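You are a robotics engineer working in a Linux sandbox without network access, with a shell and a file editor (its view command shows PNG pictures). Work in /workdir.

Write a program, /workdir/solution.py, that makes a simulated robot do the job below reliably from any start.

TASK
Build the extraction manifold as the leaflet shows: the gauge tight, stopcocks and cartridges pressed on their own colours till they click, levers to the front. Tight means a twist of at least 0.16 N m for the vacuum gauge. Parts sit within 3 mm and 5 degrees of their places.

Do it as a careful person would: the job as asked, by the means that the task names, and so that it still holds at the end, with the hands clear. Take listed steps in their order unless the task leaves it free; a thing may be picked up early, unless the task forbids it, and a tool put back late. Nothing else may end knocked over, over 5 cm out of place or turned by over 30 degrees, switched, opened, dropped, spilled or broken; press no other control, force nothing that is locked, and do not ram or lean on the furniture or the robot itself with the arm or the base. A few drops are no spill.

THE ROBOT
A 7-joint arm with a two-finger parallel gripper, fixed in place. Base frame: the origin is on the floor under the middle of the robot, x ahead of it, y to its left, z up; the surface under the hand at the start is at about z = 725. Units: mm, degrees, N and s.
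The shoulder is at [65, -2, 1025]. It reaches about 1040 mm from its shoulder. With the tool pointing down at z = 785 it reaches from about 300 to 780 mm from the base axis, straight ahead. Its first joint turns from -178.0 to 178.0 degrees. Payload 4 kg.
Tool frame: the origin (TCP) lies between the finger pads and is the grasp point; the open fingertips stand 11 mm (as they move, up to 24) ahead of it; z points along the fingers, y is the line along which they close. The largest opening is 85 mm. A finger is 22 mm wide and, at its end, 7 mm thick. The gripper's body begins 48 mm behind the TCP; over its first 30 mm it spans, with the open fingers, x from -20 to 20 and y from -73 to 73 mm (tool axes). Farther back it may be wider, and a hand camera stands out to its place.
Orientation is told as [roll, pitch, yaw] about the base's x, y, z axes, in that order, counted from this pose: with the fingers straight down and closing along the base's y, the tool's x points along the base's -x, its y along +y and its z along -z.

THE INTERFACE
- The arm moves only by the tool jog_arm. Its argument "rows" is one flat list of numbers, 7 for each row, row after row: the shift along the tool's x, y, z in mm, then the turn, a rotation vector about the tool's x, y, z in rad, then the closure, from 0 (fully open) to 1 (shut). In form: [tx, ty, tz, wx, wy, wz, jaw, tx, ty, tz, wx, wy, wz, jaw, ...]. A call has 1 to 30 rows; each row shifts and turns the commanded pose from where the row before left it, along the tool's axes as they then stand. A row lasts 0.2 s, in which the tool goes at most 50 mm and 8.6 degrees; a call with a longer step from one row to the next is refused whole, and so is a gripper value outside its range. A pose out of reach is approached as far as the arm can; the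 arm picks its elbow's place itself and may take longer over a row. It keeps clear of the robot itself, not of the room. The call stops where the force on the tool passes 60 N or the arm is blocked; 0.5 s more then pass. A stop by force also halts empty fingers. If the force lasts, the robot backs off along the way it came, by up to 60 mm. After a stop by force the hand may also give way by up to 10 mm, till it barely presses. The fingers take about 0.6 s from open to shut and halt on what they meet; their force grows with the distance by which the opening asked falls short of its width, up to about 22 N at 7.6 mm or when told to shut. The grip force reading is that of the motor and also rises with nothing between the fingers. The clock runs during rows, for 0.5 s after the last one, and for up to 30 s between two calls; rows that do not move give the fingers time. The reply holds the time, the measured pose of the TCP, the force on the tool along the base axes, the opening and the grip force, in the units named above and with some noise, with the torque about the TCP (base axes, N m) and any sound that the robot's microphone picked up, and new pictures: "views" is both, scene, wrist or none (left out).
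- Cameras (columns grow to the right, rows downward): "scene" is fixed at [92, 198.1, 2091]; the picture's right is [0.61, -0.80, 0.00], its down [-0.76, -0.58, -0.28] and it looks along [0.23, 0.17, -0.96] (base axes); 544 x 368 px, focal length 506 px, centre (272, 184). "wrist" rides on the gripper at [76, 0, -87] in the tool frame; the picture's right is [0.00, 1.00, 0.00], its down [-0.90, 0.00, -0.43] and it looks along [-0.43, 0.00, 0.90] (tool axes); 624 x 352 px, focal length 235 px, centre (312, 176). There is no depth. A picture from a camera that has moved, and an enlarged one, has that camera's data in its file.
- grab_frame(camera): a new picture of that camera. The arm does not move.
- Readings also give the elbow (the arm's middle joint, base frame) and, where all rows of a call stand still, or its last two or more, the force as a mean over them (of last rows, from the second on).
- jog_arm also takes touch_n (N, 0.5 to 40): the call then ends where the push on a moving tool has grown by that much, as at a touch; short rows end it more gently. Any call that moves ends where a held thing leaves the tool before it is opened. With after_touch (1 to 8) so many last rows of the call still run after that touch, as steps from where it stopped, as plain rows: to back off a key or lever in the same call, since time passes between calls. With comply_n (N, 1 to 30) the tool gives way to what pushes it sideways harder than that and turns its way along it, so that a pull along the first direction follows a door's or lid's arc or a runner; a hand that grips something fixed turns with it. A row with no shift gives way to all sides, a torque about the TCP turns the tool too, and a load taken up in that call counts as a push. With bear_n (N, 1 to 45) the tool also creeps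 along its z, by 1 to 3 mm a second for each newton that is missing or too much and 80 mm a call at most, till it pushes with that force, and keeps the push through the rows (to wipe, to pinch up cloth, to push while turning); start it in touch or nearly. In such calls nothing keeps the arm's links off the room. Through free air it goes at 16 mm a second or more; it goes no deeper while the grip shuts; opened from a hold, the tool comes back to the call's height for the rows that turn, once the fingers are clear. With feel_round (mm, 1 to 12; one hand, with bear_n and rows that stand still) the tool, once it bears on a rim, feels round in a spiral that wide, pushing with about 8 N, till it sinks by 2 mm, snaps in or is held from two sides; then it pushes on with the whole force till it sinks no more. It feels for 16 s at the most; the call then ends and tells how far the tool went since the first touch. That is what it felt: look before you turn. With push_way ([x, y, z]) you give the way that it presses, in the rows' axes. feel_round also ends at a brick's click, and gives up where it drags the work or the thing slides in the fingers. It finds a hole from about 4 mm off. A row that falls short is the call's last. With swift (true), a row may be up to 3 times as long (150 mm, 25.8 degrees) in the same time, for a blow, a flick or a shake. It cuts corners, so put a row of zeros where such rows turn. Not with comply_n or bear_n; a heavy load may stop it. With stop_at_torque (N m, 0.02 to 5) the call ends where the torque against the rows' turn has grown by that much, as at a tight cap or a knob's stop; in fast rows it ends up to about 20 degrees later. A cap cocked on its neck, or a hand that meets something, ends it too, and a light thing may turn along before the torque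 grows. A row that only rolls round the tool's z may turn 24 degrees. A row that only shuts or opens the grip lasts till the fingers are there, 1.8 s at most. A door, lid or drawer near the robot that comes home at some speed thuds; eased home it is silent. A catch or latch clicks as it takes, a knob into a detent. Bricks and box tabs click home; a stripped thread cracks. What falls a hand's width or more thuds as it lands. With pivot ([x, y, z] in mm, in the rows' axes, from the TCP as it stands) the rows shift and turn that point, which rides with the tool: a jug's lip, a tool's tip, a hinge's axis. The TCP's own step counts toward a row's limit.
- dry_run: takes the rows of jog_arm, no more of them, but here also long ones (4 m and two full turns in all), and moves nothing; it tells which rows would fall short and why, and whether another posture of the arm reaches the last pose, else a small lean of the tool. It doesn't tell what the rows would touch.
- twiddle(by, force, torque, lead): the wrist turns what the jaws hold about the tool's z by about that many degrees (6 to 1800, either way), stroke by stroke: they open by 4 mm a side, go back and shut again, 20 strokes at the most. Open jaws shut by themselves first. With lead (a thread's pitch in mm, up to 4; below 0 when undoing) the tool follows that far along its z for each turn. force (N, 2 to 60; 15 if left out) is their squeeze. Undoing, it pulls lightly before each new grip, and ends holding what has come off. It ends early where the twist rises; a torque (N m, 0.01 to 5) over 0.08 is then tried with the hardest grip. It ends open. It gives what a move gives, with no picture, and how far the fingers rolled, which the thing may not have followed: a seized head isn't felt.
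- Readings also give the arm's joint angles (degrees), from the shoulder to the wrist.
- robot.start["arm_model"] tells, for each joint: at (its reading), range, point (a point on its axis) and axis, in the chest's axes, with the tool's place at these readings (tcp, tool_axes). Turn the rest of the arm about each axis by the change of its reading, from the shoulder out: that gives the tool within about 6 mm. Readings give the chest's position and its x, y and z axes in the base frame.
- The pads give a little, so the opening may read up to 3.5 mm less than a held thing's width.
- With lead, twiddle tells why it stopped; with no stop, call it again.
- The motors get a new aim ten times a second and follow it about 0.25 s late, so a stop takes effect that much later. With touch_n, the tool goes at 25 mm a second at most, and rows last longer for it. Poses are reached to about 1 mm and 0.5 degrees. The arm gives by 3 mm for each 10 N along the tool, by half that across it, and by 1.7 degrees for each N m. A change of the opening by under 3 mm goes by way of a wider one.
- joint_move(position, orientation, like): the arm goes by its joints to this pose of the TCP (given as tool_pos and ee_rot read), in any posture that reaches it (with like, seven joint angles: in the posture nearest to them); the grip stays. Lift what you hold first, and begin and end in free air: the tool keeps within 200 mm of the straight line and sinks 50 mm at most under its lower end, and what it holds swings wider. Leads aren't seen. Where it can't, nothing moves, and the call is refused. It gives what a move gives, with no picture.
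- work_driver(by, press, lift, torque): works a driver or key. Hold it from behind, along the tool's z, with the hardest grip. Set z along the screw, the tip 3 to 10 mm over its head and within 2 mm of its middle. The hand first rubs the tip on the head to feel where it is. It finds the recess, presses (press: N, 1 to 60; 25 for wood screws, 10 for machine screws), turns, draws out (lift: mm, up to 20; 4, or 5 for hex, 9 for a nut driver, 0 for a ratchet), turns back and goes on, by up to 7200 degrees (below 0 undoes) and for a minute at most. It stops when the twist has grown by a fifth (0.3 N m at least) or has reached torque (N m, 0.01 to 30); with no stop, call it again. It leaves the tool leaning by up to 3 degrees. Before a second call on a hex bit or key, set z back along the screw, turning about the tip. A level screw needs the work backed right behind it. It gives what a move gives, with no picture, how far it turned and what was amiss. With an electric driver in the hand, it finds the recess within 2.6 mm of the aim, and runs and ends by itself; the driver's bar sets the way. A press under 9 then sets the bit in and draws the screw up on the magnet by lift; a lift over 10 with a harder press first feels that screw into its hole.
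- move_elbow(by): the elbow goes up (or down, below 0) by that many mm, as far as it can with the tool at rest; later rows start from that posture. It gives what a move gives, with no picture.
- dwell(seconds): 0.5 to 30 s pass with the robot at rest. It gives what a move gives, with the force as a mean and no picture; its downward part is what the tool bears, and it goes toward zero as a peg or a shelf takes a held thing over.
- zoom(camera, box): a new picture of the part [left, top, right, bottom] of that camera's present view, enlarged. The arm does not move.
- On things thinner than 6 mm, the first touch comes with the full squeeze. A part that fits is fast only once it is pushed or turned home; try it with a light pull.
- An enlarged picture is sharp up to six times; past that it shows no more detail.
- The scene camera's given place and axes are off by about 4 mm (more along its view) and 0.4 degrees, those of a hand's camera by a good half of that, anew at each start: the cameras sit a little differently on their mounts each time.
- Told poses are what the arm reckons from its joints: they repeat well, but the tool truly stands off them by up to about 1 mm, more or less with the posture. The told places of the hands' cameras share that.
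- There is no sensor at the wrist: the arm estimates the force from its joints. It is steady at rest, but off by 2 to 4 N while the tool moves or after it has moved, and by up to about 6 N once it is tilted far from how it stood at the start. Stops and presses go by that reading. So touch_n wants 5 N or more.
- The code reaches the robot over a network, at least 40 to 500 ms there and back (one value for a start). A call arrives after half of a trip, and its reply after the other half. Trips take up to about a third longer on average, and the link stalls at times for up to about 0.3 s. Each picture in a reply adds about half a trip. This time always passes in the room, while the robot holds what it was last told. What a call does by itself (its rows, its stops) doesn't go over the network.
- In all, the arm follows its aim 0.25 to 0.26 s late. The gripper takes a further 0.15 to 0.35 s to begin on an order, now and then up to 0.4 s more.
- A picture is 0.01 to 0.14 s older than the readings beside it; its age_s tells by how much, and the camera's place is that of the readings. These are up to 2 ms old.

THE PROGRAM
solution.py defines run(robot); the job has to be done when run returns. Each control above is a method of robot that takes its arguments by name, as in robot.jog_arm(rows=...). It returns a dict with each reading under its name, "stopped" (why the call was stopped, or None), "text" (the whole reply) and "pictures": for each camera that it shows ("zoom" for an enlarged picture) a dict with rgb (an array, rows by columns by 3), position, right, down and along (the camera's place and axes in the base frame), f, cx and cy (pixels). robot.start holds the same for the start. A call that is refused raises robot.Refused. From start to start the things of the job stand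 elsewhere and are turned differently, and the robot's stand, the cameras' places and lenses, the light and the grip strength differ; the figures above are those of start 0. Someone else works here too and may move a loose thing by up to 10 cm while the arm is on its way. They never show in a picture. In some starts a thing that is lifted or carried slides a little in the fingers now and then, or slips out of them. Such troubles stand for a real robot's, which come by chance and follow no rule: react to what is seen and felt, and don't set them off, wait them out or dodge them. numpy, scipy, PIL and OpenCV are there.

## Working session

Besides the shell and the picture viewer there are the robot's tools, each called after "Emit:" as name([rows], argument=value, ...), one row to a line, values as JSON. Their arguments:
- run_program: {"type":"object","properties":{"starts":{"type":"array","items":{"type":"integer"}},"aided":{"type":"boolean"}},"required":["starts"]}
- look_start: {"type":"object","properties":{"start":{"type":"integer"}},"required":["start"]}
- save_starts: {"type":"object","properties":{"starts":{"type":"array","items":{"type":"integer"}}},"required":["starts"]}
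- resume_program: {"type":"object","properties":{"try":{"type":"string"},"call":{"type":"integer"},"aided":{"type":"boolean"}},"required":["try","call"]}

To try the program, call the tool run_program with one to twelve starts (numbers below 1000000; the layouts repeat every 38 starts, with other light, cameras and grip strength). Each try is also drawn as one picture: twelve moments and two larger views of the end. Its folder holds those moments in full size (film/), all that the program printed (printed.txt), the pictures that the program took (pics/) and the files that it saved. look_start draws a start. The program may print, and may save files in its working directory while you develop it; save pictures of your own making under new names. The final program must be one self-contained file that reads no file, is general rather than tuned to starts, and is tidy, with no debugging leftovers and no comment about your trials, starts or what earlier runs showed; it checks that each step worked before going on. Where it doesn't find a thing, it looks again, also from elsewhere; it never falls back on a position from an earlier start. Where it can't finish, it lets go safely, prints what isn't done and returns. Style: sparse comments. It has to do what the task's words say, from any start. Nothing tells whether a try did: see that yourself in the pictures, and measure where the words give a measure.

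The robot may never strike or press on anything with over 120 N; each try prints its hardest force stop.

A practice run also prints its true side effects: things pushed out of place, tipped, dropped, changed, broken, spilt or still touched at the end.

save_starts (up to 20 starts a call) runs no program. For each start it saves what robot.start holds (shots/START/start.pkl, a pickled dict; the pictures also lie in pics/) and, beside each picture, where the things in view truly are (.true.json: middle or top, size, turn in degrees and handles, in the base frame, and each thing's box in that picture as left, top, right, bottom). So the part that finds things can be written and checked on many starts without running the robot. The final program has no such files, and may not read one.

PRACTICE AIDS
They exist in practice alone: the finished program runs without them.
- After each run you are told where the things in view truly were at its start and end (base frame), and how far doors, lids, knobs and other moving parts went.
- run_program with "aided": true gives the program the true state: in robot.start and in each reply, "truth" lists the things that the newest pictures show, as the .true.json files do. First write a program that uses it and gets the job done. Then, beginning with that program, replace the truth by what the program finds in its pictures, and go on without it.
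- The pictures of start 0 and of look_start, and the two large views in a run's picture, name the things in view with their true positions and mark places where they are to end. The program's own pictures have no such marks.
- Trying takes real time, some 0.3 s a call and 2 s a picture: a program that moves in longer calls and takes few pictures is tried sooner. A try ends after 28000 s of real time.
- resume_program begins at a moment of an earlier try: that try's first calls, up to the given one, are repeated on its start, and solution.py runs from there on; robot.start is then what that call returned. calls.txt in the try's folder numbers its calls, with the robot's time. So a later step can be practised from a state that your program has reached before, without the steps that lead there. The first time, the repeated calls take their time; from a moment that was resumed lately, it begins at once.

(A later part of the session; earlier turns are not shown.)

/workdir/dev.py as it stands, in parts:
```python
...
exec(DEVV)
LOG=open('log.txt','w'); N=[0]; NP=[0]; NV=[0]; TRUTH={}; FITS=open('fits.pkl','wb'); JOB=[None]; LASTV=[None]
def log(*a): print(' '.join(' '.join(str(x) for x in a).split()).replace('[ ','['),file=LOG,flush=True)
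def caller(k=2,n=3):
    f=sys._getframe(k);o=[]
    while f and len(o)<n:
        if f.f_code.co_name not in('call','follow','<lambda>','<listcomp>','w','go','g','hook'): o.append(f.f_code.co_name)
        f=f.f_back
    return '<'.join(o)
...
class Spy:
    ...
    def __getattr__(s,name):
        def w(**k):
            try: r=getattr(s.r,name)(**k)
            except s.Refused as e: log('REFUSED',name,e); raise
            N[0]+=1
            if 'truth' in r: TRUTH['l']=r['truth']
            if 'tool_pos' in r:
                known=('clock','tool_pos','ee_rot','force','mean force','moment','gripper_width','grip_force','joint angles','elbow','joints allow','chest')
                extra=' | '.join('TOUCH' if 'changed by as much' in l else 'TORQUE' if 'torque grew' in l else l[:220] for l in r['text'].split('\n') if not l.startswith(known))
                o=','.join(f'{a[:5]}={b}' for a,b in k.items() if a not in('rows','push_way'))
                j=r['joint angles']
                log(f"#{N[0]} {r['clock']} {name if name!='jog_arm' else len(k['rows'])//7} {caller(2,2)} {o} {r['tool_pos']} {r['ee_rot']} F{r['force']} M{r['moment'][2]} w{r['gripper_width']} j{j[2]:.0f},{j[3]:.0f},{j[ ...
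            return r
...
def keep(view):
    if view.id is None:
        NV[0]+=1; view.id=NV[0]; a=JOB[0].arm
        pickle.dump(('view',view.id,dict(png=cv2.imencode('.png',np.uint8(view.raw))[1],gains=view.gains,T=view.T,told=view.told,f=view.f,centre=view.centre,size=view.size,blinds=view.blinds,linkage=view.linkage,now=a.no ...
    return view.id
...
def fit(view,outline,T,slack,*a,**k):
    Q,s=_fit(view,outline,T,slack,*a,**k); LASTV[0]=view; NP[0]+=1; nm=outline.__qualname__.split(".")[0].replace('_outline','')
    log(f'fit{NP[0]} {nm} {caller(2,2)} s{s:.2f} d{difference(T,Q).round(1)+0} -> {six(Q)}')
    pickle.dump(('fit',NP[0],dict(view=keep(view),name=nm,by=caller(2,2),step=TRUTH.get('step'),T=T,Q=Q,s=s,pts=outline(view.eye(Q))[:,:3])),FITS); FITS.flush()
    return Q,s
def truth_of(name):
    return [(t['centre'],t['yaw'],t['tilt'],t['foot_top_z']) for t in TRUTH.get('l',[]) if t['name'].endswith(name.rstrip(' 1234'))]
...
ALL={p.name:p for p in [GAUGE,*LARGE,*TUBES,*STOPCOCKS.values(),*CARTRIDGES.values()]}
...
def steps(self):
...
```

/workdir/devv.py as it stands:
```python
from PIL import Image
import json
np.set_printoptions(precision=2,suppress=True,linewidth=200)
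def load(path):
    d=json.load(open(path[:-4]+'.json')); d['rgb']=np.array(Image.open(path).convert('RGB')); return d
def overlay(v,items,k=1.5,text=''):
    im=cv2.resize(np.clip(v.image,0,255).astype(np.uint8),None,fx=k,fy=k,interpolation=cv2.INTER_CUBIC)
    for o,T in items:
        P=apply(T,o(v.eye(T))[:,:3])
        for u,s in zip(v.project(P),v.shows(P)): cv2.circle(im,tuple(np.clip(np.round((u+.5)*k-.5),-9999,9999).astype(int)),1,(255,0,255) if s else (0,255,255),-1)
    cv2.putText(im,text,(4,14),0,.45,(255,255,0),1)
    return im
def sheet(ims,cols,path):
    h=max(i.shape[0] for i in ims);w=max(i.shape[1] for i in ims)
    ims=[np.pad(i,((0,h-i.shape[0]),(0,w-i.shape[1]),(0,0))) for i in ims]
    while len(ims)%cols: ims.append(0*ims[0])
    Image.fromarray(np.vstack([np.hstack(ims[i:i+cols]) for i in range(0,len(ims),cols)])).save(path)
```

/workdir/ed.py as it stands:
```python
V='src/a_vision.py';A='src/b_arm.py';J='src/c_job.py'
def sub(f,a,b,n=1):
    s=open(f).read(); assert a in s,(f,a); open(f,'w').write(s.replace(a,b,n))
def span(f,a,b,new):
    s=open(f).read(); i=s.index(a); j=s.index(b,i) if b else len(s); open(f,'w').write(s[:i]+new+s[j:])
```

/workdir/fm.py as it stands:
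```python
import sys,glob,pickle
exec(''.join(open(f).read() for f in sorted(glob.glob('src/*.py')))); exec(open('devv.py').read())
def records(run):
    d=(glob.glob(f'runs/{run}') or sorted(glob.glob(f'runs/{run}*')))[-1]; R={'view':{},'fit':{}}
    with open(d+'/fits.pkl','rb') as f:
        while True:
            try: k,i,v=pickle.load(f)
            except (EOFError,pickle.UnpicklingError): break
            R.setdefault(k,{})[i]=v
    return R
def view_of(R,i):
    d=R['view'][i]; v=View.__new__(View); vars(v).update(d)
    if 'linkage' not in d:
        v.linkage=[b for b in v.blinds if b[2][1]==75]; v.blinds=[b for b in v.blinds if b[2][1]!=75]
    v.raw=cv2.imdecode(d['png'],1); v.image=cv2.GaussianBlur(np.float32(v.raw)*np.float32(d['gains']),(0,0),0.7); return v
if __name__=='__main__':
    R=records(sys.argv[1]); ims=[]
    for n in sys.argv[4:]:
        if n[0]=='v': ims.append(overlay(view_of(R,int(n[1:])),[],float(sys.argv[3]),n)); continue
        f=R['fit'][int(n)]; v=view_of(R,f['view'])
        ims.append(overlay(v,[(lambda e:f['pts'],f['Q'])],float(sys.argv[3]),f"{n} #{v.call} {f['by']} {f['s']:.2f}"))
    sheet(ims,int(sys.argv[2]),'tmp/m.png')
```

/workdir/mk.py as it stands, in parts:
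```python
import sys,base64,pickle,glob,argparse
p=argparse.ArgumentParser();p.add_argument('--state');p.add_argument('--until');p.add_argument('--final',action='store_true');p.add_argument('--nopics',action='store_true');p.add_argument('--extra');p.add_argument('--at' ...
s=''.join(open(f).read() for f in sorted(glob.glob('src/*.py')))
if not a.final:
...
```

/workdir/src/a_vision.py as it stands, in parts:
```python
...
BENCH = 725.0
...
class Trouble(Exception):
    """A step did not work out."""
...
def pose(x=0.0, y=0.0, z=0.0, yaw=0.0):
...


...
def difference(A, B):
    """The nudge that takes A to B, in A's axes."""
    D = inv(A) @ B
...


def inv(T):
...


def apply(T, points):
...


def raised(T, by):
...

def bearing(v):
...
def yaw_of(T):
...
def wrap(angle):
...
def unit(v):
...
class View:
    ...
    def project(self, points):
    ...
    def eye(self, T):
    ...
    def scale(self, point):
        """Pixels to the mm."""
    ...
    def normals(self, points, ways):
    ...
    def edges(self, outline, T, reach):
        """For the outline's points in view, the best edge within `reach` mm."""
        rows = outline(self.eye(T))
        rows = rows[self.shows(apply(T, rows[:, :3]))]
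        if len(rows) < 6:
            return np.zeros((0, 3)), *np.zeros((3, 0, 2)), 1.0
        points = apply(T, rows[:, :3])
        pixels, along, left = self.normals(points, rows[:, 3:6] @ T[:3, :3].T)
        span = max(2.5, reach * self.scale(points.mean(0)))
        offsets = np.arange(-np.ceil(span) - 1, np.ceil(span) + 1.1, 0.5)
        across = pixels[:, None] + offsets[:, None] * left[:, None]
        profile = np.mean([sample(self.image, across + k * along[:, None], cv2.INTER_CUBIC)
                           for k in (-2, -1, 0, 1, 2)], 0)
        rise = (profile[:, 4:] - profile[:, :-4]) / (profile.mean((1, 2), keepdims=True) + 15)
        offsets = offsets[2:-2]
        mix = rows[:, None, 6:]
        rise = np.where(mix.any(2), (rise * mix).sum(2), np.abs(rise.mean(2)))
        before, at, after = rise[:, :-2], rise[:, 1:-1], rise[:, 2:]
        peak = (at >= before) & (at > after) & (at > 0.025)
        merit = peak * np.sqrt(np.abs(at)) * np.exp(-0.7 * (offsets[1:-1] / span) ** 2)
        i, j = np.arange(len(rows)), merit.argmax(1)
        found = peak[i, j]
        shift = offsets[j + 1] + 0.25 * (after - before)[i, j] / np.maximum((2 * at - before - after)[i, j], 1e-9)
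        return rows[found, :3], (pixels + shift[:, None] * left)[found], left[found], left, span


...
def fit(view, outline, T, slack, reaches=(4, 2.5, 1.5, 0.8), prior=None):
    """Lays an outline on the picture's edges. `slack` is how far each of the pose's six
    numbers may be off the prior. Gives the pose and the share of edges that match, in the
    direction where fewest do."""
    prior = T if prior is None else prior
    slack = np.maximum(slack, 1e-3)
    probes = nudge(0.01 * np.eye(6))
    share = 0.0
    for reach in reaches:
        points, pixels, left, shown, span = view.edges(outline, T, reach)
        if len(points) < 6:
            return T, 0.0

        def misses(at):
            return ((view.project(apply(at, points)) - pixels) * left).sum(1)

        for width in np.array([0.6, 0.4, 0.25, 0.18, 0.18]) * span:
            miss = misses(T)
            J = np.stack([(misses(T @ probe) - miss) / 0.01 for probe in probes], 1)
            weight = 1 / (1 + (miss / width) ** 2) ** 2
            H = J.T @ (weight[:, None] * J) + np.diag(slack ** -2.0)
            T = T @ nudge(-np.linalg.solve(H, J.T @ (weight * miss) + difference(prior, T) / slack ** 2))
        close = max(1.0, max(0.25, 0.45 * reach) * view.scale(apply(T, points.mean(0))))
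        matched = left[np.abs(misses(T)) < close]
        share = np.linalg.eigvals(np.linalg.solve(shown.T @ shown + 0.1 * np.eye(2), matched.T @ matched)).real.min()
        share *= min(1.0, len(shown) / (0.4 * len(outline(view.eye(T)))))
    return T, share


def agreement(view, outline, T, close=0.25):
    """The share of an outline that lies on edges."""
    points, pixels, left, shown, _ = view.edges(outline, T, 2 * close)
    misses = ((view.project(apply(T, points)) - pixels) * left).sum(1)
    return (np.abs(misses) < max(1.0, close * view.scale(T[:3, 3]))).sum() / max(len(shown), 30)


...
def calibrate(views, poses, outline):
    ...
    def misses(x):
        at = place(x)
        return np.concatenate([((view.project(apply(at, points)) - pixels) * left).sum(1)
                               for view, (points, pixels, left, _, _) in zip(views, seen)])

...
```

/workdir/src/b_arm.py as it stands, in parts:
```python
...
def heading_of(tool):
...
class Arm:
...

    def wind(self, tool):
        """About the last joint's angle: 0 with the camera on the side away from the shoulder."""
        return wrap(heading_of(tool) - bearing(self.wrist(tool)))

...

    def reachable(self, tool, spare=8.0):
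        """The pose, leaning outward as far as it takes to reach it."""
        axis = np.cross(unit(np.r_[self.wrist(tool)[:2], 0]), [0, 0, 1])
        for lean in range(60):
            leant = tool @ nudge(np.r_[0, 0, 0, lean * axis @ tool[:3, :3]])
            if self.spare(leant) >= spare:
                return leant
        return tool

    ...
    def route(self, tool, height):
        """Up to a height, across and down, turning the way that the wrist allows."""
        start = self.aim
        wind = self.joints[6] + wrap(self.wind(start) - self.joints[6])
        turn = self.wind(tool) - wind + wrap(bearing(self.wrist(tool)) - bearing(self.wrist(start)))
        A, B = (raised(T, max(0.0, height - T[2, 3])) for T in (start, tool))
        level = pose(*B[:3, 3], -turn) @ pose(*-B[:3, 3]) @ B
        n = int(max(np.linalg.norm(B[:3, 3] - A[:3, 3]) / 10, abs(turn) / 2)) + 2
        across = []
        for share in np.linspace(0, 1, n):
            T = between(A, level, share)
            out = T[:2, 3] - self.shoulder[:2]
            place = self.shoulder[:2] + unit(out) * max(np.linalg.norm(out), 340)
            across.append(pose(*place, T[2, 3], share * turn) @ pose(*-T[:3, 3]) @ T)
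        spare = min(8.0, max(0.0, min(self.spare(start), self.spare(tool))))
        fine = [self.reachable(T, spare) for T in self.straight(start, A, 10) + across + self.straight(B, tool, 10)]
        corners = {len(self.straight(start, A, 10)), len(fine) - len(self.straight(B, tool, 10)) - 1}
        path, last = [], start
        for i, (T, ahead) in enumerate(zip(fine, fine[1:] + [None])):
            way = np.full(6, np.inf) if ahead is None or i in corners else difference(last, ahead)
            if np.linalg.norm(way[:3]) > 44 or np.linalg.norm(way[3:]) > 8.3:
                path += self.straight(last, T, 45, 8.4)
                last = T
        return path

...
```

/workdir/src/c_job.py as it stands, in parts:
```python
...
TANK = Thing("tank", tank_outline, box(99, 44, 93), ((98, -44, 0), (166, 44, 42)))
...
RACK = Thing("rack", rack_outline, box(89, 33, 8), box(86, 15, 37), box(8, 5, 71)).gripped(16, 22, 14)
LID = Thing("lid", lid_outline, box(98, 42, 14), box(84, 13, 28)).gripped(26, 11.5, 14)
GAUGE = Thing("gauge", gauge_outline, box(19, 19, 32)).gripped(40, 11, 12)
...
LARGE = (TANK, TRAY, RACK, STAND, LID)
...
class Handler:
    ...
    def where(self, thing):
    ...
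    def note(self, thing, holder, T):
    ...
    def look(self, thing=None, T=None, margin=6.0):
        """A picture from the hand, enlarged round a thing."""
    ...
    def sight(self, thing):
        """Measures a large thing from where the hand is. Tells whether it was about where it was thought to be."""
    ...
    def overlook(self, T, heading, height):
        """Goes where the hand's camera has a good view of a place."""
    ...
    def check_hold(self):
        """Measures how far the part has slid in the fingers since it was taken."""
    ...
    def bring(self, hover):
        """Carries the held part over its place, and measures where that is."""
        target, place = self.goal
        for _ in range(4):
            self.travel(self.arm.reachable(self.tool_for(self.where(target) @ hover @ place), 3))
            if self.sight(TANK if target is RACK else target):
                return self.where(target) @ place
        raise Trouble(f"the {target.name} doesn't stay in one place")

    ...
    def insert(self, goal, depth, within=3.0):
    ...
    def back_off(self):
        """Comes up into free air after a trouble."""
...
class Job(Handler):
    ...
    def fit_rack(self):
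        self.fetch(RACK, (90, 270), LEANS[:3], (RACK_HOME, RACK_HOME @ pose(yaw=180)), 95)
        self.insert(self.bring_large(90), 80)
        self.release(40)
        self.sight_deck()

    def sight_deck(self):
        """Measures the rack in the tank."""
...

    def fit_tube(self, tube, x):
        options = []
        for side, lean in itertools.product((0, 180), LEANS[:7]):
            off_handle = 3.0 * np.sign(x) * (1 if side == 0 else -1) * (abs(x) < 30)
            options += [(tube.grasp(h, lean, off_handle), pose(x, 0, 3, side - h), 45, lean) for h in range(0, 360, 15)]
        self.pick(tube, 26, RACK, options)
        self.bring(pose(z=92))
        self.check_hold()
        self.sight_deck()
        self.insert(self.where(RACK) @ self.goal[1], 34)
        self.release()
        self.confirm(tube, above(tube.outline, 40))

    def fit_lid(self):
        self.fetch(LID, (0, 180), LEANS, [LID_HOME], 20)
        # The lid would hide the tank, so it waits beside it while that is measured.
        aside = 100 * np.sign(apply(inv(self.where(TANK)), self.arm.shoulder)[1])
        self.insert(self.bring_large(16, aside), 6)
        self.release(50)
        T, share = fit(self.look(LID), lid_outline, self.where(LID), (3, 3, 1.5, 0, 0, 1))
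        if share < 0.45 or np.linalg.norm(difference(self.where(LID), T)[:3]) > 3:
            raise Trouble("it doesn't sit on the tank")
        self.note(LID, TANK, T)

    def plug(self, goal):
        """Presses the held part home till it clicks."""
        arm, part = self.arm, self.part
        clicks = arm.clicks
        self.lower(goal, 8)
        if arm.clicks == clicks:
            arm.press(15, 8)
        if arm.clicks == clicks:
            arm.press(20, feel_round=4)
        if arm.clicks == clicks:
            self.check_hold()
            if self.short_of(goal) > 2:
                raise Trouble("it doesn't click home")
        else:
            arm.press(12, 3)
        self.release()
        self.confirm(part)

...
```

View /workdir/tmp/m.png

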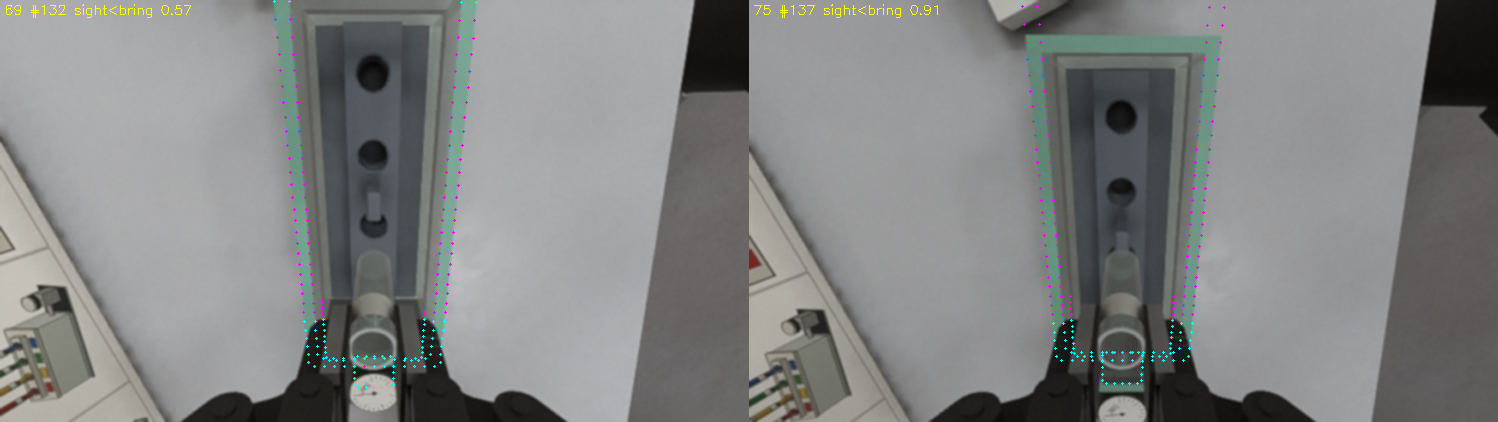

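```bash
cd /workdir && python3 - <<'E'
from ed import *
sub(V,'''        """For the outline's points in view, the best edge within `reach` mm."""''','''        """The outline's points that have an edge within `reach` mm, those edges' pixels and their normals;
        then the level direction that each point in view would fix, which ones were found, and the reach in pixels."""''')
sub(V,"            return np.zeros((0, 3)), *np.zeros((3, 0, 2)), 1.0","            return np.zeros((0, 3)), *np.zeros((3, 0, 2)), np.zeros(0, bool), 1.0")
sub(V,'''        points = apply(T, rows[:, :3])
        pixels, along, left = self.normals(points, rows[:, 3:6] @ T[:3, :3].T)
''','''        points, ways = apply(T, rows[:, :3]), rows[:, 3:6] @ T[:3, :3].T
        pixels, along, left = self.normals(points, ways)
''')
sub(V,"        return rows[found, :3], (pixels + shift[:, None] * left)[found], left[found], left, span","""        fixes = unit(np.cross(ways, points - self.T[:3, 3])[:, :2])
        return rows[found, :3], (pixels + shift[:, None] * left)[found], left[found], fixes, found, span""")
sub(V,"points, pixels, left, shown, span = view.edges(outline, T, reach)","points, pixels, left, shown, found, span = view.edges(outline, T, reach)")
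sub(V,"matched = left[np.abs(misses(T)) < close]","matched = shown[found][np.abs(misses(T)) < close]")
sub(V,"shown.T @ shown + 0.1 * np.eye(2)","shown.T @ shown + 1.5 * np.eye(2)")
sub(V,"points, pixels, left, shown, _ = view.edges","points, pixels, left, shown, *_ = view.edges")
sub(V,"(points, pixels, left, _, _)","(points, pixels, left, *_)")
span(A,"    def wind(self, tool):","    def reachable",'''    def forearm(self, tool):
        """Its direction, with the elbow up."""
        wrist = self.wrist(tool)
        far = np.linalg.norm(wrist)
        bend = np.arccos(np.clip((far ** 2 + self.fore ** 2 - self.upper ** 2) / (2 * far * self.fore), -1, 1))
        rise = np.arcsin(wrist[2] / far) - bend
        return np.r_[np.cos(rise) * unit(wrist[:2]), np.sin(rise)]

    def wind(self, tool):
        """About the last joint's angle: 0 with the camera on the side away from the shoulder."""
        hinge = np.cross(self.forearm(tool), tool[:3, 2])
        x, y, _ = hinge @ tool[:3, :3] * np.sign(np.cross(self.wrist(tool), hinge)[2])
        return np.degrees(np.arctan2(x, -y))

    def spare(self, tool):
        """About how much reach is left at a pose; below 0 it can't be taken."""
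        far = np.linalg.norm(self.wrist(tool))
        fold = np.degrees(np.arccos(np.clip(self.forearm(tool) @ tool[:3, 2], -1, 1)))
        return min(self.upper + self.fore - 2 - far, far - 280, 4 * (114 - fold))

    def strain(self, tool):
        """How awkward a pose is; infinite where it can't be taken, or only with the wrist bent backward."""
        spare, wind = self.spare(tool), abs(self.wind(tool))
        forward = np.cross(unit(self.wrist(tool) * [1, 1, 0]), np.cross(self.forearm(tool), tool[:3, 2]))[2]
        if spare < 0 or wind > 162 + 2.6 * np.sqrt(spare) or forward < 0.1:
            return np.inf
        return max(0.0, 18 - spare) ** 2 / 12 + max(0.0, wind - 130) ** 2 / 150 + 40 * max(0.0, 0.3 - forward)

''')
sub(A,'''        A, B = (raised(T, max(0.0, height''','''        turn += wrap(heading_of(tool) - heading_of(start) - turn)
        A, B = (raised(T, max(0.0, height''')
sub(J,'''            if self.sight(TANK if target is RACK else target):
''','''            if self.sight_deck() if target is RACK else self.sight(target):
''')
span(J,'''        self.sight_deck()

    def sight_deck''',"    def fit_tube",'''        if not self.seated(RACK, rack_deck_outline):
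            raise Trouble("it doesn't sit in the tank")

    def seated(self, thing, outline):
        """Measures the rack or the lid, and tells whether it is in its place on the tank."""
        T, share = fit(self.look(thing), outline, self.where(thing), (2, 2, 1, 0, 0, 1), (2.5, 1.5, 0.8))
        if share < 0.35 or np.linalg.norm(difference(self.where(thing), T)[:3]) > 3:
            return False
        self.note(thing, TANK, T)
        return True

    def sight_deck(self):
        """Measures the rack in the tank. Where it isn't as it was, looks for the tank from higher up."""
        if self.seated(RACK, rack_deck_outline):
            return True
        self.overlook(self.where(TANK) @ pose(25), heading_of(self.arm.now), 260)
        self.sight(TANK)
        return False

''')
sub(J,'''        self.bring(pose(z=92))
        self.check_hold()
        self.sight_deck()
        self.insert(self.where(RACK) @ self.goal[1], 34)
''','''        goal = self.bring(pose(z=92))
        self.check_hold()
        self.insert(goal, 34)
''')
span(J,"        T, share = fit(self.look(LID), lid_outline","    def plug",'''        if not self.seated(LID, lid_outline):
            raise Trouble("it doesn't sit on the tank")

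''')
# dev: open the fingers part of the way through a carry
sub('dev.py',"""            try: r=getattr(s.r,name)(**k)
""","""            cut=None
            if name=='jog_arm' and DROP.get(TRUTH.get('step')) is not None and JOB[0].arm.holding and 'bring' in caller(2,4) and len(k['rows'])>28:
                rows=np.reshape(k['rows'],(-1,7)); cut=int(DROP.pop(TRUTH['step'])*len(rows)); rows=np.vstack([rows,0*rows[:4]])[:cut+4].copy(); rows[cut:,6]=1-(JOB[0].arm.width+14)/85; k['rows']=rows.ravel().tolist()
            try: r=getattr(s.r,name)(**k)
""")
sub('dev.py',"""            N[0]+=1
""","""            N[0]+=1
            if cut is not None: r=dict(r,stopped='the held thing left the tool'); log('DROPPED at row',cut)
""")
sub('dev.py',"JOB=[None];","JOB=[None]; DROP={};")
E
cat > tmp/x_drop.py <<'E'

RNG=np.random.default_rng(int(time.time()*1000)%99999)
def _run(robot):
    job=Job(robot); steps=job.steps(); large=None
    for name,step in steps:
        if name.startswith('tighten'): continue
        part=ALL.get(name)
        if part and large is None: large=wrap(yaw_of(job.where(TANK)))>0
        if large and part not in (GAUGE,RACK,LID): continue
        if part and (large or part not in LARGE): DROP[name]=RNG.uniform(0,.8)
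        try: step()
        except Slipped:
            at=job.arm.now; job.part=None; del job.places[part]
            for t in (1,3):
                robot.dwell(seconds=t); robot.grab_frame(camera='scene'); L=truth_of(name)
            L=[l for l in L if l[2]>3 or part in LARGE] ; L=[l for l in L if all(np.linalg.norm(np.subtract(l[0],s))>3 for s in SEEN)]
            log('FELL',name,'from',at[:3,3].round(0),'tank',apply(inv(job.where(TANK)),at[:3,3]).round(0),'->',L,[apply(inv(job.where(TANK)),l[0]).round(0) for l in L])
            if L:
                c=np.array(L[0][0]); SEEN.append(c)
                with suppress(Trouble):
                    job.arm.jaw=0; job.overlook(pose(*c[:2],BENCH),bearing(c-job.arm.shoulder),200)
                    log('PIC',keep(job.eyes.look('wrist',c+[[-60,-60,0],[60,60,0],[60,-60,0],[-60,60,0]],20))); FITS.flush()
        except Trouble: job.back_off()
SEEN=[]
E
python3 mk.py --extra tmp/x_drop.py
```

```text
(no output)
```

Emit:
run_program(starts=[3,5,7,10,12,14], aided=true)

```text
start 3: the program ran to its end; ended at 380 s after 267 calls; force stops 0; side effects: spe cock blue on the floor; picture: runs/018_start3/film.png
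truly, at the start (base frame, mm): vacuum tank middle [480.0, 381.0, 771.0], turned -145.0 degrees; grey tube rack middle [92.0, 536.0, 760.0], turned -47.0 degrees; collection tube middle [83.0, 651.0, 763.0], turned -37.0 degrees; collection tube middle [117.0, 626.0, 763.0], turned -37.0 degrees; collection tube middle [151.0, 601.0, 763.0], turned -37.0 degrees; collection tube middle [185.0, 576.0, 763.0], turned -37.0 degrees; manifold lid middle [283.0, 435.0, 739.0], turned -146.0 degrees; red stopcock middle [580.0, 199.0, 762.0], turned -38.0 degrees; red cartridge middle [596.0, 265.0, 763.0], turned -53.0 degrees; yellow stopcock middle [527.0, 269.0, 762.0], turned -73.0 degrees; yellow cartridge middle [646.0, 198.0, 763.0], turned -53.0 degrees; green stopcock middle [606.0, 165.0, 762.0], turned -23.0 degrees; green cartridge middle [570.0, 299.0, 763.0], turned -53.0 degrees; blue stopcock middle [553.0, 234.0, 762.0], turned -63.0 degrees; blue cartridge middle [621.0, 232.0, 763.0], turned -53.0 degrees; vacuum gauge middle [651.0, 281.0, 760.0], turned -53.0 degrees
truly, at the end (base frame, mm): vacuum tank middle [480.0, 381.0, 771.0], turned -145.0 degrees; grey tube rack middle [508.0, 400.0, 773.0], turned -146.0 degrees; collection tube middle [110.0, 647.0, 759.0], turned -102.0 degrees; collection tube middle [429.0, 425.0, 758.0], turned -77.0 degrees; collection tube middle [564.0, 481.0, 834.0], turned -109.0 degrees; collection tube middle [185.0, 575.0, 763.0], turned -28.0 degrees; manifold lid middle [508.0, 400.0, 826.0], turned -145.0 degrees; red stopcock middle [502.0, 299.0, 730.0], turned -150.0 degrees; red cartridge middle [564.0, 481.0, 849.0], turned -13.0 degrees; yellow stopcock middle [422.0, 274.0, 732.0], turned -101.0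 degrees; yellow cartridge middle [531.0, 410.0, 847.0], turned 35.0 degrees; green stopcock middle [460.0, 270.0, 730.0], turned 101.0 degrees; green cartridge middle [528.0, 347.0, 760.0], turned -58.0 degrees; blue cartridge middle [490.0, 322.0, 733.0], turned 122.0 degrees; vacuum gauge middle [635.0, 283.0, 769.0], turned -58.0 degrees; white fittings stand middle [611.0, 250.0, 739.0], turned -53.0 degrees

start 5: the program ran to its end; ended at 421 s after 278 calls; force stops 1, the hardest at 65 N; side effects: spe cock yellow is still touched; picture: runs/018_start5/film.png
truly, at the start (base frame, mm): vacuum tank middle [368.0, 447.0, 771.0], turned -21.0 degrees; grey tube rack middle [17.0, 647.0, 760.0], turned -65.0 degrees; collection tube middle [104.0, 706.0, 763.0], turned -47.0 degrees; collection tube middle [132.0, 676.0, 763.0], turned -47.0 degrees; collection tube middle [161.0, 645.0, 763.0], turned -47.0 degrees; collection tube middle [190.0, 614.0, 763.0], turned -47.0 degrees; manifold lid middle [257.0, 704.0, 739.0], turned -31.0 degrees; red stopcock middle [663.0, 246.0, 762.0], turned -9.0 degrees; red cartridge middle [645.0, 312.0, 763.0], turned -24.0 degrees; yellow stopcock middle [583.0, 281.0, 762.0], turned -44.0 degrees; yellow cartridge middle [721.0, 278.0, 763.0], turned -24.0 degrees; green stopcock middle [703.0, 229.0, 762.0], turned 6.0 degrees; green cartridge middle [606.0, 328.0, 763.0], turned -24.0 degrees; blue stopcock middle [623.0, 264.0, 762.0], turned -34.0 degrees; blue cartridge middle [683.0, 295.0, 763.0], turned -24.0 degrees; vacuum gauge middle [686.0, 352.0, 760.0], turned -24.0 degrees
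truly, at the end (base frame, mm): vacuum tank middle [368.0, 447.0, 771.0], turned -21.0 degrees; grey tube rack middle [338.0, 459.0, 773.0], turned -21.0 degrees; collection tube middle [410.0, 432.0, 784.0], turned -20.0 degrees; collection tube middle [206.0, 543.0, 733.0], turned -81.0 degrees; collection tube middle [189.0, 614.0, 763.0], turned -36.0 degrees; manifold lid middle [337.0, 458.0, 826.0], turned -21.0 degrees; red stopcock middle [449.0, 184.0, 730.0], turned -23.0 degrees; red cartridge middle [309.0, 464.0, 848.0], turned 43.0 degrees; yellow cartridge middle [610.0, 358.0, 760.0], turned 30.0 degrees; green stopcock middle [359.0, 429.0, 836.0], turned 87.0 degrees; green cartridge middle [518.0, 438.0, 733.0], turned 159.0 degrees; blue stopcock middle [389.0, 223.0, 737.0], turned -52.0 degrees; blue cartridge middle [546.0, 355.0, 733.0], turned 63.0 degrees; vacuum gauge middle [683.0, 349.0, 762.0], turned -29.0 degrees; white fittings stand middle [665.0, 307.0, 739.0], turned -24.0 degrees; leaflet middle [659.0, 649.0, 858.0], turned -48.0 degrees

start 7: the program ran to its end; ended at 375 s after 259 calls; force stops 0; side effects: spe lid on the floor; picture: runs/018_start7/film.png
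truly, at the start (base frame, mm): vacuum tank middle [414.0, 436.0, 771.0], turned -82.0 degrees; grey tube rack middle [100.0, 491.0, 760.0], turned -36.0 degrees; collection tube middle [112.0, 605.0, 763.0], turned -46.0 degrees; collection tube middle [141.0, 575.0, 763.0], turned -46.0 degrees; collection tube middle [171.0, 545.0, 763.0], turned -46.0 degrees; collection tube middle [200.0, 515.0, 763.0], turned -46.0 degrees; manifold lid middle [281.0, 716.0, 739.0], turned -129.0 degrees; red stopcock middle [573.0, 160.0, 762.0], turned -10.0 degrees; red cartridge middle [556.0, 226.0, 763.0], turned -25.0 degrees; yellow stopcock middle [495.0, 196.0, 762.0], turned -45.0 degrees; yellow cartridge middle [633.0, 190.0, 763.0], turned -25.0 degrees; green stopcock middle [613.0, 142.0, 762.0], turned 5.0 degrees; green cartridge middle [518.0, 243.0, 763.0], turned -25.0 degrees; blue stopcock middle [533.0, 178.0, 762.0], turned -35.0 degrees; blue cartridge middle [594.0, 208.0, 763.0], turned -25.0 degrees; vacuum gauge middle [598.0, 266.0, 760.0], turned -25.0 degrees
truly, at the end (base frame, mm): vacuum tank middle [412.0, 435.0, 771.0], turned -83.0 degrees; grey tube rack middle [407.0, 468.0, 773.0], turned -83.0 degrees; collection tube middle [411.0, 541.0, 798.0], turned -44.0 degrees; collection tube middle [142.0, 576.0, 763.0], turned -38.0 degrees; collection tube middle [316.0, 459.0, 733.0], turned -76.0 degrees; collection tube middle [432.0, 720.0, 733.0], turned -138.0 degrees; manifold lid middle [419.0, -122.0, 14.0], turned 60.0 degrees; red stopcock middle [573.0, 160.0, 762.0], turned -10.0 degrees; red cartridge middle [556.0, 226.0, 763.0], turned -25.0 degrees; yellow stopcock middle [495.0, 196.0, 762.0], turned -45.0 degrees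; yellow cartridge middle [633.0, 190.0, 763.0], turned -25.0 degrees; green stopcock middle [613.0, 142.0, 762.0], turned 5.0 degrees; green cartridge middle [518.0, 243.0, 763.0], turned -25.0 degrees; blue stopcock middle [533.0, 178.0, 762.0], turned -35.0 degrees; blue cartridge middle [594.0, 207.0, 763.0], turned -24.0 degrees; vacuum gauge middle [575.0, 274.0, 769.0], turned -28.0 degrees

start 10: the program ran to its end; ended at 109 s after 66 calls; force stops 0; side effects: none; picture: runs/018_start10/film.png
truly, at the start (base frame, mm): vacuum tank middle [340.0, 320.0, 771.0], turned 96.0 degrees; grey tube rack middle [43.0, 484.0, 760.0], turned 155.0 degrees; collection tube middle [154.0, 573.0, 763.0], turned -60.0 degrees; collection tube middle [175.0, 537.0, 763.0], turned -60.0 degrees; collection tube middle [195.0, 500.0, 763.0], turned -60.0 degrees; collection tube middle [216.0, 464.0, 763.0], turned -60.0 degrees; manifold lid middle [271.0, 692.0, 739.0], turned -30.0 degrees; red stopcock middle [606.0, 193.0, 762.0], turned -23.0 degrees; red cartridge middle [605.0, 261.0, 763.0], turned -38.0 degrees; yellow stopcock middle [538.0, 247.0, 762.0], turned -58.0 degrees; yellow cartridge middle [671.0, 209.0, 763.0], turned -38.0 degrees; green stopcock middle [640.0, 167.0, 762.0], turned -8.0 degrees; green cartridge middle [572.0, 287.0, 763.0], turned -38.0 degrees; blue stopcock middle [572.0, 220.0, 762.0], turned -48.0 degrees; blue cartridge middle [638.0, 235.0, 763.0], turned -38.0 degrees; vacuum gauge middle [655.0, 290.0, 760.0], turned -38.0 degrees
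truly, at the end (base frame, mm): vacuum tank middle [340.0, 320.0, 771.0], turned 96.0 degrees; grey tube rack middle [344.0, 288.0, 773.0], turned 97.0 degrees; collection tube middle [154.0, 573.0, 763.0], turned -60.0 degrees; collection tube middle [175.0, 537.0, 763.0], turned -60.0 degrees; collection tube middle [195.0, 500.0, 763.0], turned -60.0 degrees; collection tube middle [216.0, 464.0, 763.0], turned -60.0 degrees; manifold lid middle [269.0, 591.0, 739.0], turned -87.0 degrees; red stopcock middle [606.0, 193.0, 762.0], turned -23.0 degrees; red cartridge middle [605.0, 261.0, 763.0], turned -38.0 degrees; yellow stopcock middle [538.0, 247.0, 762.0], turned -58.0 degrees; yellow cartridge middle [671.0, 209.0, 763.0], turned -38.0 degrees; green stopcock middle [640.0, 167.0, 762.0], turned -8.0 degrees; green cartridge middle [572.0, 287.0, 763.0], turned -38.0 degrees; blue stopcock middle [572.0, 220.0, 762.0], turned -48.0 degrees; blue cartridge middle [638.0, 235.0, 763.0], turned -38.0 degrees; vacuum gauge middle [541.0, 381.0, 741.0], turned 99.0 degrees

start 12: the program ran to its end; ended at 106 s after 64 calls; force stops 0; side effects: none; picture: runs/018_start12/film.png
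truly, at the start (base frame, mm): vacuum tank middle [252.0, 441.0, 771.0], turned 35.0 degrees; grey tube rack middle [21.0, 486.0, 760.0], turned -44.0 degrees; collection tube middle [20.0, 647.0, 763.0], turned -41.0 degrees; collection tube middle [51.0, 619.0, 763.0], turned -41.0 degrees; collection tube middle [83.0, 592.0, 763.0], turned -41.0 degrees; collection tube middle [114.0, 564.0, 763.0], turned -41.0 degrees; manifold lid middle [138.0, 763.0, 739.0], turned 71.0 degrees; red stopcock middle [476.0, 51.0, 762.0], turned -32.0 degrees; red cartridge middle [485.0, 119.0, 763.0], turned -47.0 degrees; yellow stopcock middle [417.0, 115.0, 762.0], turned -67.0 degrees; yellow cartridge middle [542.0, 58.0, 763.0], turned -47.0 degrees; green stopcock middle [506.0, 20.0, 762.0], turned -17.0 degrees; green cartridge middle [456.0, 150.0, 763.0], turned -47.0 degrees; blue stopcock middle [446.0, 84.0, 762.0], turned -57.0 degrees; blue cartridge middle [514.0, 88.0, 763.0], turned -47.0 degrees; vacuum gauge middle [539.0, 141.0, 760.0], turned -47.0 degrees
truly, at the end (base frame, mm): vacuum tank middle [252.0, 441.0, 771.0], turned 35.0 degrees; grey tube rack middle [16.0, 438.0, 744.0], turned -81.0 degrees; collection tube middle [19.0, 648.0, 763.0], turned -37.0 degrees; collection tube middle [52.0, 621.0, 763.0], turned -40.0 degrees; collection tube middle [84.0, 594.0, 763.0], turned -39.0 degrees; collection tube middle [117.0, 567.0, 763.0], turned -38.0 degrees; manifold lid middle [249.0, 439.0, 832.0], turned 43.0 degrees; red cartridge middle [485.0, 119.0, 763.0], turned -47.0 degrees; yellow stopcock middle [417.0, 115.0, 762.0], turned -67.0 degrees; yellow cartridge middle [542.0, 58.0, 763.0], turned -47.0 degrees; green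 stopcock middle [506.0, 20.0, 762.0], turned -17.0 degrees; green cartridge middle [456.0, 150.0, 763.0], turned -47.0 degrees; blue cartridge middle [514.0, 88.0, 763.0], turned -47.0 degrees; vacuum gauge middle [560.0, 232.0, 741.0], turned -35.0 degrees; white tube stand middle [68.0, 608.0, 738.0], turned -40.0 degrees; leaflet middle [494.0, 617.0, 858.0], turned -39.0 degrees

start 14: the program ran to its end; ended at 106 s after 68 calls; force stops 0; side effects: none; picture: runs/018_start14/film.png
truly, at the start (base frame, mm): vacuum tank middle [316.0, 339.0, 771.0], turned 48.0 degrees; grey tube rack middle [107.0, 446.0, 760.0], turned 139.0 degrees; collection tube middle [51.0, 621.0, 763.0], turned -45.0 degrees; collection tube middle [80.0, 591.0, 763.0], turned -45.0 degrees; collection tube middle [110.0, 561.0, 763.0], turned -45.0 degrees; collection tube middle [140.0, 532.0, 763.0], turned -45.0 degrees; manifold lid middle [245.0, 626.0, 739.0], turned -176.0 degrees; red stopcock middle [453.0, 203.0, 762.0], turned -35.0 degrees; red cartridge middle [466.0, 270.0, 763.0], turned -50.0 degrees; yellow stopcock middle [398.0, 270.0, 762.0], turned -70.0 degrees; yellow cartridge middle [520.0, 206.0, 763.0], turned -50.0 degrees; green stopcock middle [481.0, 170.0, 762.0], turned -20.0 degrees; green cartridge middle [439.0, 302.0, 763.0], turned -50.0 degrees; blue stopcock middle [425.0, 237.0, 762.0], turned -60.0 degrees; blue cartridge middle [493.0, 238.0, 763.0], turned -50.0 degrees; vacuum gauge middle [521.0, 289.0, 760.0], turned -50.0 degrees
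truly, at the end (base frame, mm): vacuum tank middle [316.0, 339.0, 771.0], turned 48.0 degrees; grey tube rack middle [139.0, 352.0, 744.0], turned 89.0 degrees; collection tube middle [51.0, 621.0, 763.0], turned -45.0 degrees; collection tube middle [80.0, 591.0, 763.0], turned -45.0 degrees; collection tube middle [110.0, 561.0, 763.0], turned -45.0 degrees; collection tube middle [140.0, 532.0, 763.0], turned -45.0 degrees; manifold lid middle [263.0, 501.0, 739.0], turned 86.0 degrees; red stopcock middle [453.0, 203.0, 762.0], turned -35.0 degrees; red cartridge middle [466.0, 270.0, 763.0], turned -50.0 degrees; yellow stopcock middle [398.0, 270.0, 762.0], turned -70.0 degrees; yellow cartridge middle [520.0, 206.0, 763.0], turned -50.0 degrees; green stopcock middle [481.0, 170.0, 762.0], turned -20.0 degrees; green cartridge middle [439.0, 302.0, 763.0], turned -50.0 degrees; blue stopcock middle [425.0, 237.0, 762.0], turned -60.0 degrees; blue cartridge middle [493.0, 238.0, 763.0], turned -50.0 degrees; vacuum gauge middle [514.0, 295.0, 769.0], turned -56.0 degrees
```

```bash
cd /workdir; for d in runs/018*; do echo "## $d"; grep -E "FELL|!!!.*Trouble" $d/log.txt | sed 's/\.0//g; s/array//g; s/FELL //; s/from .* tank/t/; s/\. / /g; s/, /,/g; s/\[(.fit.*//' | cut -c1-110; done; grep -h -E "force" runs/018_start5/log.txt | cut -c1-250
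```

```text
## runs/018_start10
gauge t [29 -203 161.] -> [([541,381,741],99,180,[725,757])] [([71.,-206.,16.])]
rack t [0 1 203.] -> [([344,288,773],97,0,[738,809])] [([0.,0.,48.])]
lid t [274 51 173.] -> [([269,591,739],-87,0,[725,753])] [([310.,41.,14.])]
## runs/018_start12
gauge t [108 -308 161.] -> [([560,232,741],-35,180,[725,757])] [([167.,-347.,16.])]
rack t [-49 62 205.] -> [([16,438,744],-81,115,[699,789])] [([-163.,133.,19.])]
lid t [-2 -91 175.] -> [([249,439,832],43,0,[818,846])] [([29.,1.,107.])]
## runs/018_start14
gauge t [135 -149 160.] -> [] []
rack t [-1 0 204.] -> [([172,365,744],49,115,[699,789])] [([-44.,125.,19.])]
lid t [46 -19 172.] -> [([263,501,739],86,0,[725,753])] [([118.,148.,14.])]
## runs/018_start3
gauge t [2 132 161.] -> [] []
tube 1 t [171 -332 189.] -> [([97,645,774],-43,32,[741,808])] [([201.,-434.,49.])]
tube 2 t [24 1 180.] -> [([110,647,759],-102,90,[747,770])] [([189.,-428.,34.])]
tube 3 t [65 -161 185.] -> [([337,511,747],-108,90,[737,757])] [([78.,-188.,22.])]
tube 4 t [122 -263 187.] -> [] []
red stopcock t [-42 38 176.] -> [([501,301,730],-151,90,[721,740])] [([61.,78.,5.])]
yellow stopcock t [21 68 175.] -> [([422,274,732],-101,76,[718,746])] [([141.,56.,7.])]
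green stopcock t [29 72 176.] -> [([460,270,730],101,90,[721,740])] [([112.,81.,5.])]
blue stopcock t [55 117 176.] -> [([224,71,12],-39,34,[-9,33])] [([419.,112.,-713.])]
red cartridge t [-64 -1 237.] -> [([564,481,849],-13,82,[831,868])] [([-93.,-35.,124.])]
yellow cartridge t [-22 -0 241.] -> [([531,410,847],35,90,[836,859])] [([-25.,5.,122.])]
green cartridge t [22 -0 240.] -> [] []
blue cartridge t [63 -1 237.] -> [([490,322,733],122,89,[720,746])] [([58.,55.,8.])]
## runs/018_start5
gauge t [330 19 161.] -> [([683,349,762],-28,22,[740,785])] [([362.,21.,37.])]
tube 1 t [63 1 180.] -> [] []
tube 2 t [25 2 180.] -> [([354,453,807],-86,26,[773,842])] [([18.,2.,82.])]
tube 3 t [-25 1 188.] -> [([206,543,733],-81,90,[723,744])] [([-153.,33.,8.])]
tube 4 t [-131 50 189.] -> [] []
red stopcock t [103 -31 176.] -> [([449,184,730],-23,90,[721,740])] [([203.,-216.,6.])]
yellow stopcock t [-21 -1 178.] -> [([122,43,145],-98,90,[136,154])] [([-53.,-465.,-579.])]
green stopcock t [21 -0 177.] -> [([359,429,836],87,90,[823,849])] [([31.,-19.,112.])]
blue stopcock t [110 -14 176.] -> [([389,223,737],-52,37,[716,757])] [([133.,-201.,13.])]
red cartridge t [-62 -0 240.] -> [([309,464,848],43,89,[838,858])] [([-28.,-5.,124.])]
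yellow cartridge t [228 -19 225.] -> [([610,358,760],30,90,[747,774])] [([291.,4.,36.])]
green cartridge t [100 -8 232.] -> [([518,438,733],159,89,[720,746])] [([177.,46.,9.])]
blue cartridge t [110 -5 235.] -> [([546,355,733],63,89,[720,746])] [([232.,-22.,9.])]
## runs/018_start7
gauge t [198 102 162.] -> [] []
tube 1 t [-61 1 181.] -> [([415,534,800],-59,30,[766,834])] [([-63.,16.,75.])]
tube 2 t [-110 -180 189.] -> [] []
tube 3 t [24 -0 179.] -> [([316,459,733],-76,90,[723,743])] [([-2.,-93.,8.])]
tube 4 t [-9 -104 188.] -> [([432,720,733],-138,90,[722,744])] [([-244.,58.,8.])]
!!! lid Trouble("it doesn't go down into its place") 
!!! green stopcock Trouble("it doesn't stay in one place") 
!!! blue stopcock Trouble("it doesn't stay in one place") 
!!! red cartridge Trouble("it doesn't stay in one place") 
!!! yellow cartridge Trouble("it isn't in its place") 
!!! green cartridge Trouble("it isn't in its place") 
!!! blue cartridge Trouble("it isn't in its place") 
#133 201.3 4 align<lower [339.3,462.8,874.8] [0.7,12.1,-20.8] F[-0.3,0.5,-2.6] M-0.05 w25.9 j-2,79,112 >> stops so far: 1,the hardest at 65 N | stopped in row 3: the force on the tool passed its limit at 65 N (the readings are from after the stop); t
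```

```bash
cd /workdir && cat > tmp/fallen.py <<'E'
import sys,re; sys.path.insert(0,'.')
from fm import *
def fallen():
    out=[]
    for run in sorted(glob.glob('runs/018*')):
        R=records(run[5:]); nm=None
        for l in open(run+'/log.txt'):
            if l.startswith('FELL'): nm=l[5:l.index(' from')]; L=l[l.index('-> ')+3:]; L=eval(L[:L.index(')]')+2]) if ')]' in L else None
            if l.startswith('PIC') and L[0][0][2]>700: out.append((run[9:],nm,L[0],view_of(R,int(l.split()[1]))))
    return out
if __name__=='__main__':
    F=fallen(); ims=[]
    for i,(run,nm,t,v) in enumerate(F):
        if t[2]<60: continue
        c=v.project(np.array(t[0])); s=v.scale(np.array(t[0]))*(95 if nm=='rack' else 42 if 'cart' in nm or 'tube' in nm else 28)
        M=np.array([[130/s,0,130-c[0]*130/s],[0,130/s,130-c[1]*130/s]]); im=cv2.warpAffine(np.uint8(v.image.clip(0,255)),M,(260,260),flags=cv2.INTER_CUBIC)
        cv2.putText(im,f'{i} {run} {nm}',(3,12),0,.4,(255,255,0),1); ims.append(im)
    sheet(ims,6,'tmp/m.png')
E
python3 tmp/fallen.py
```

```text
(no output)
```

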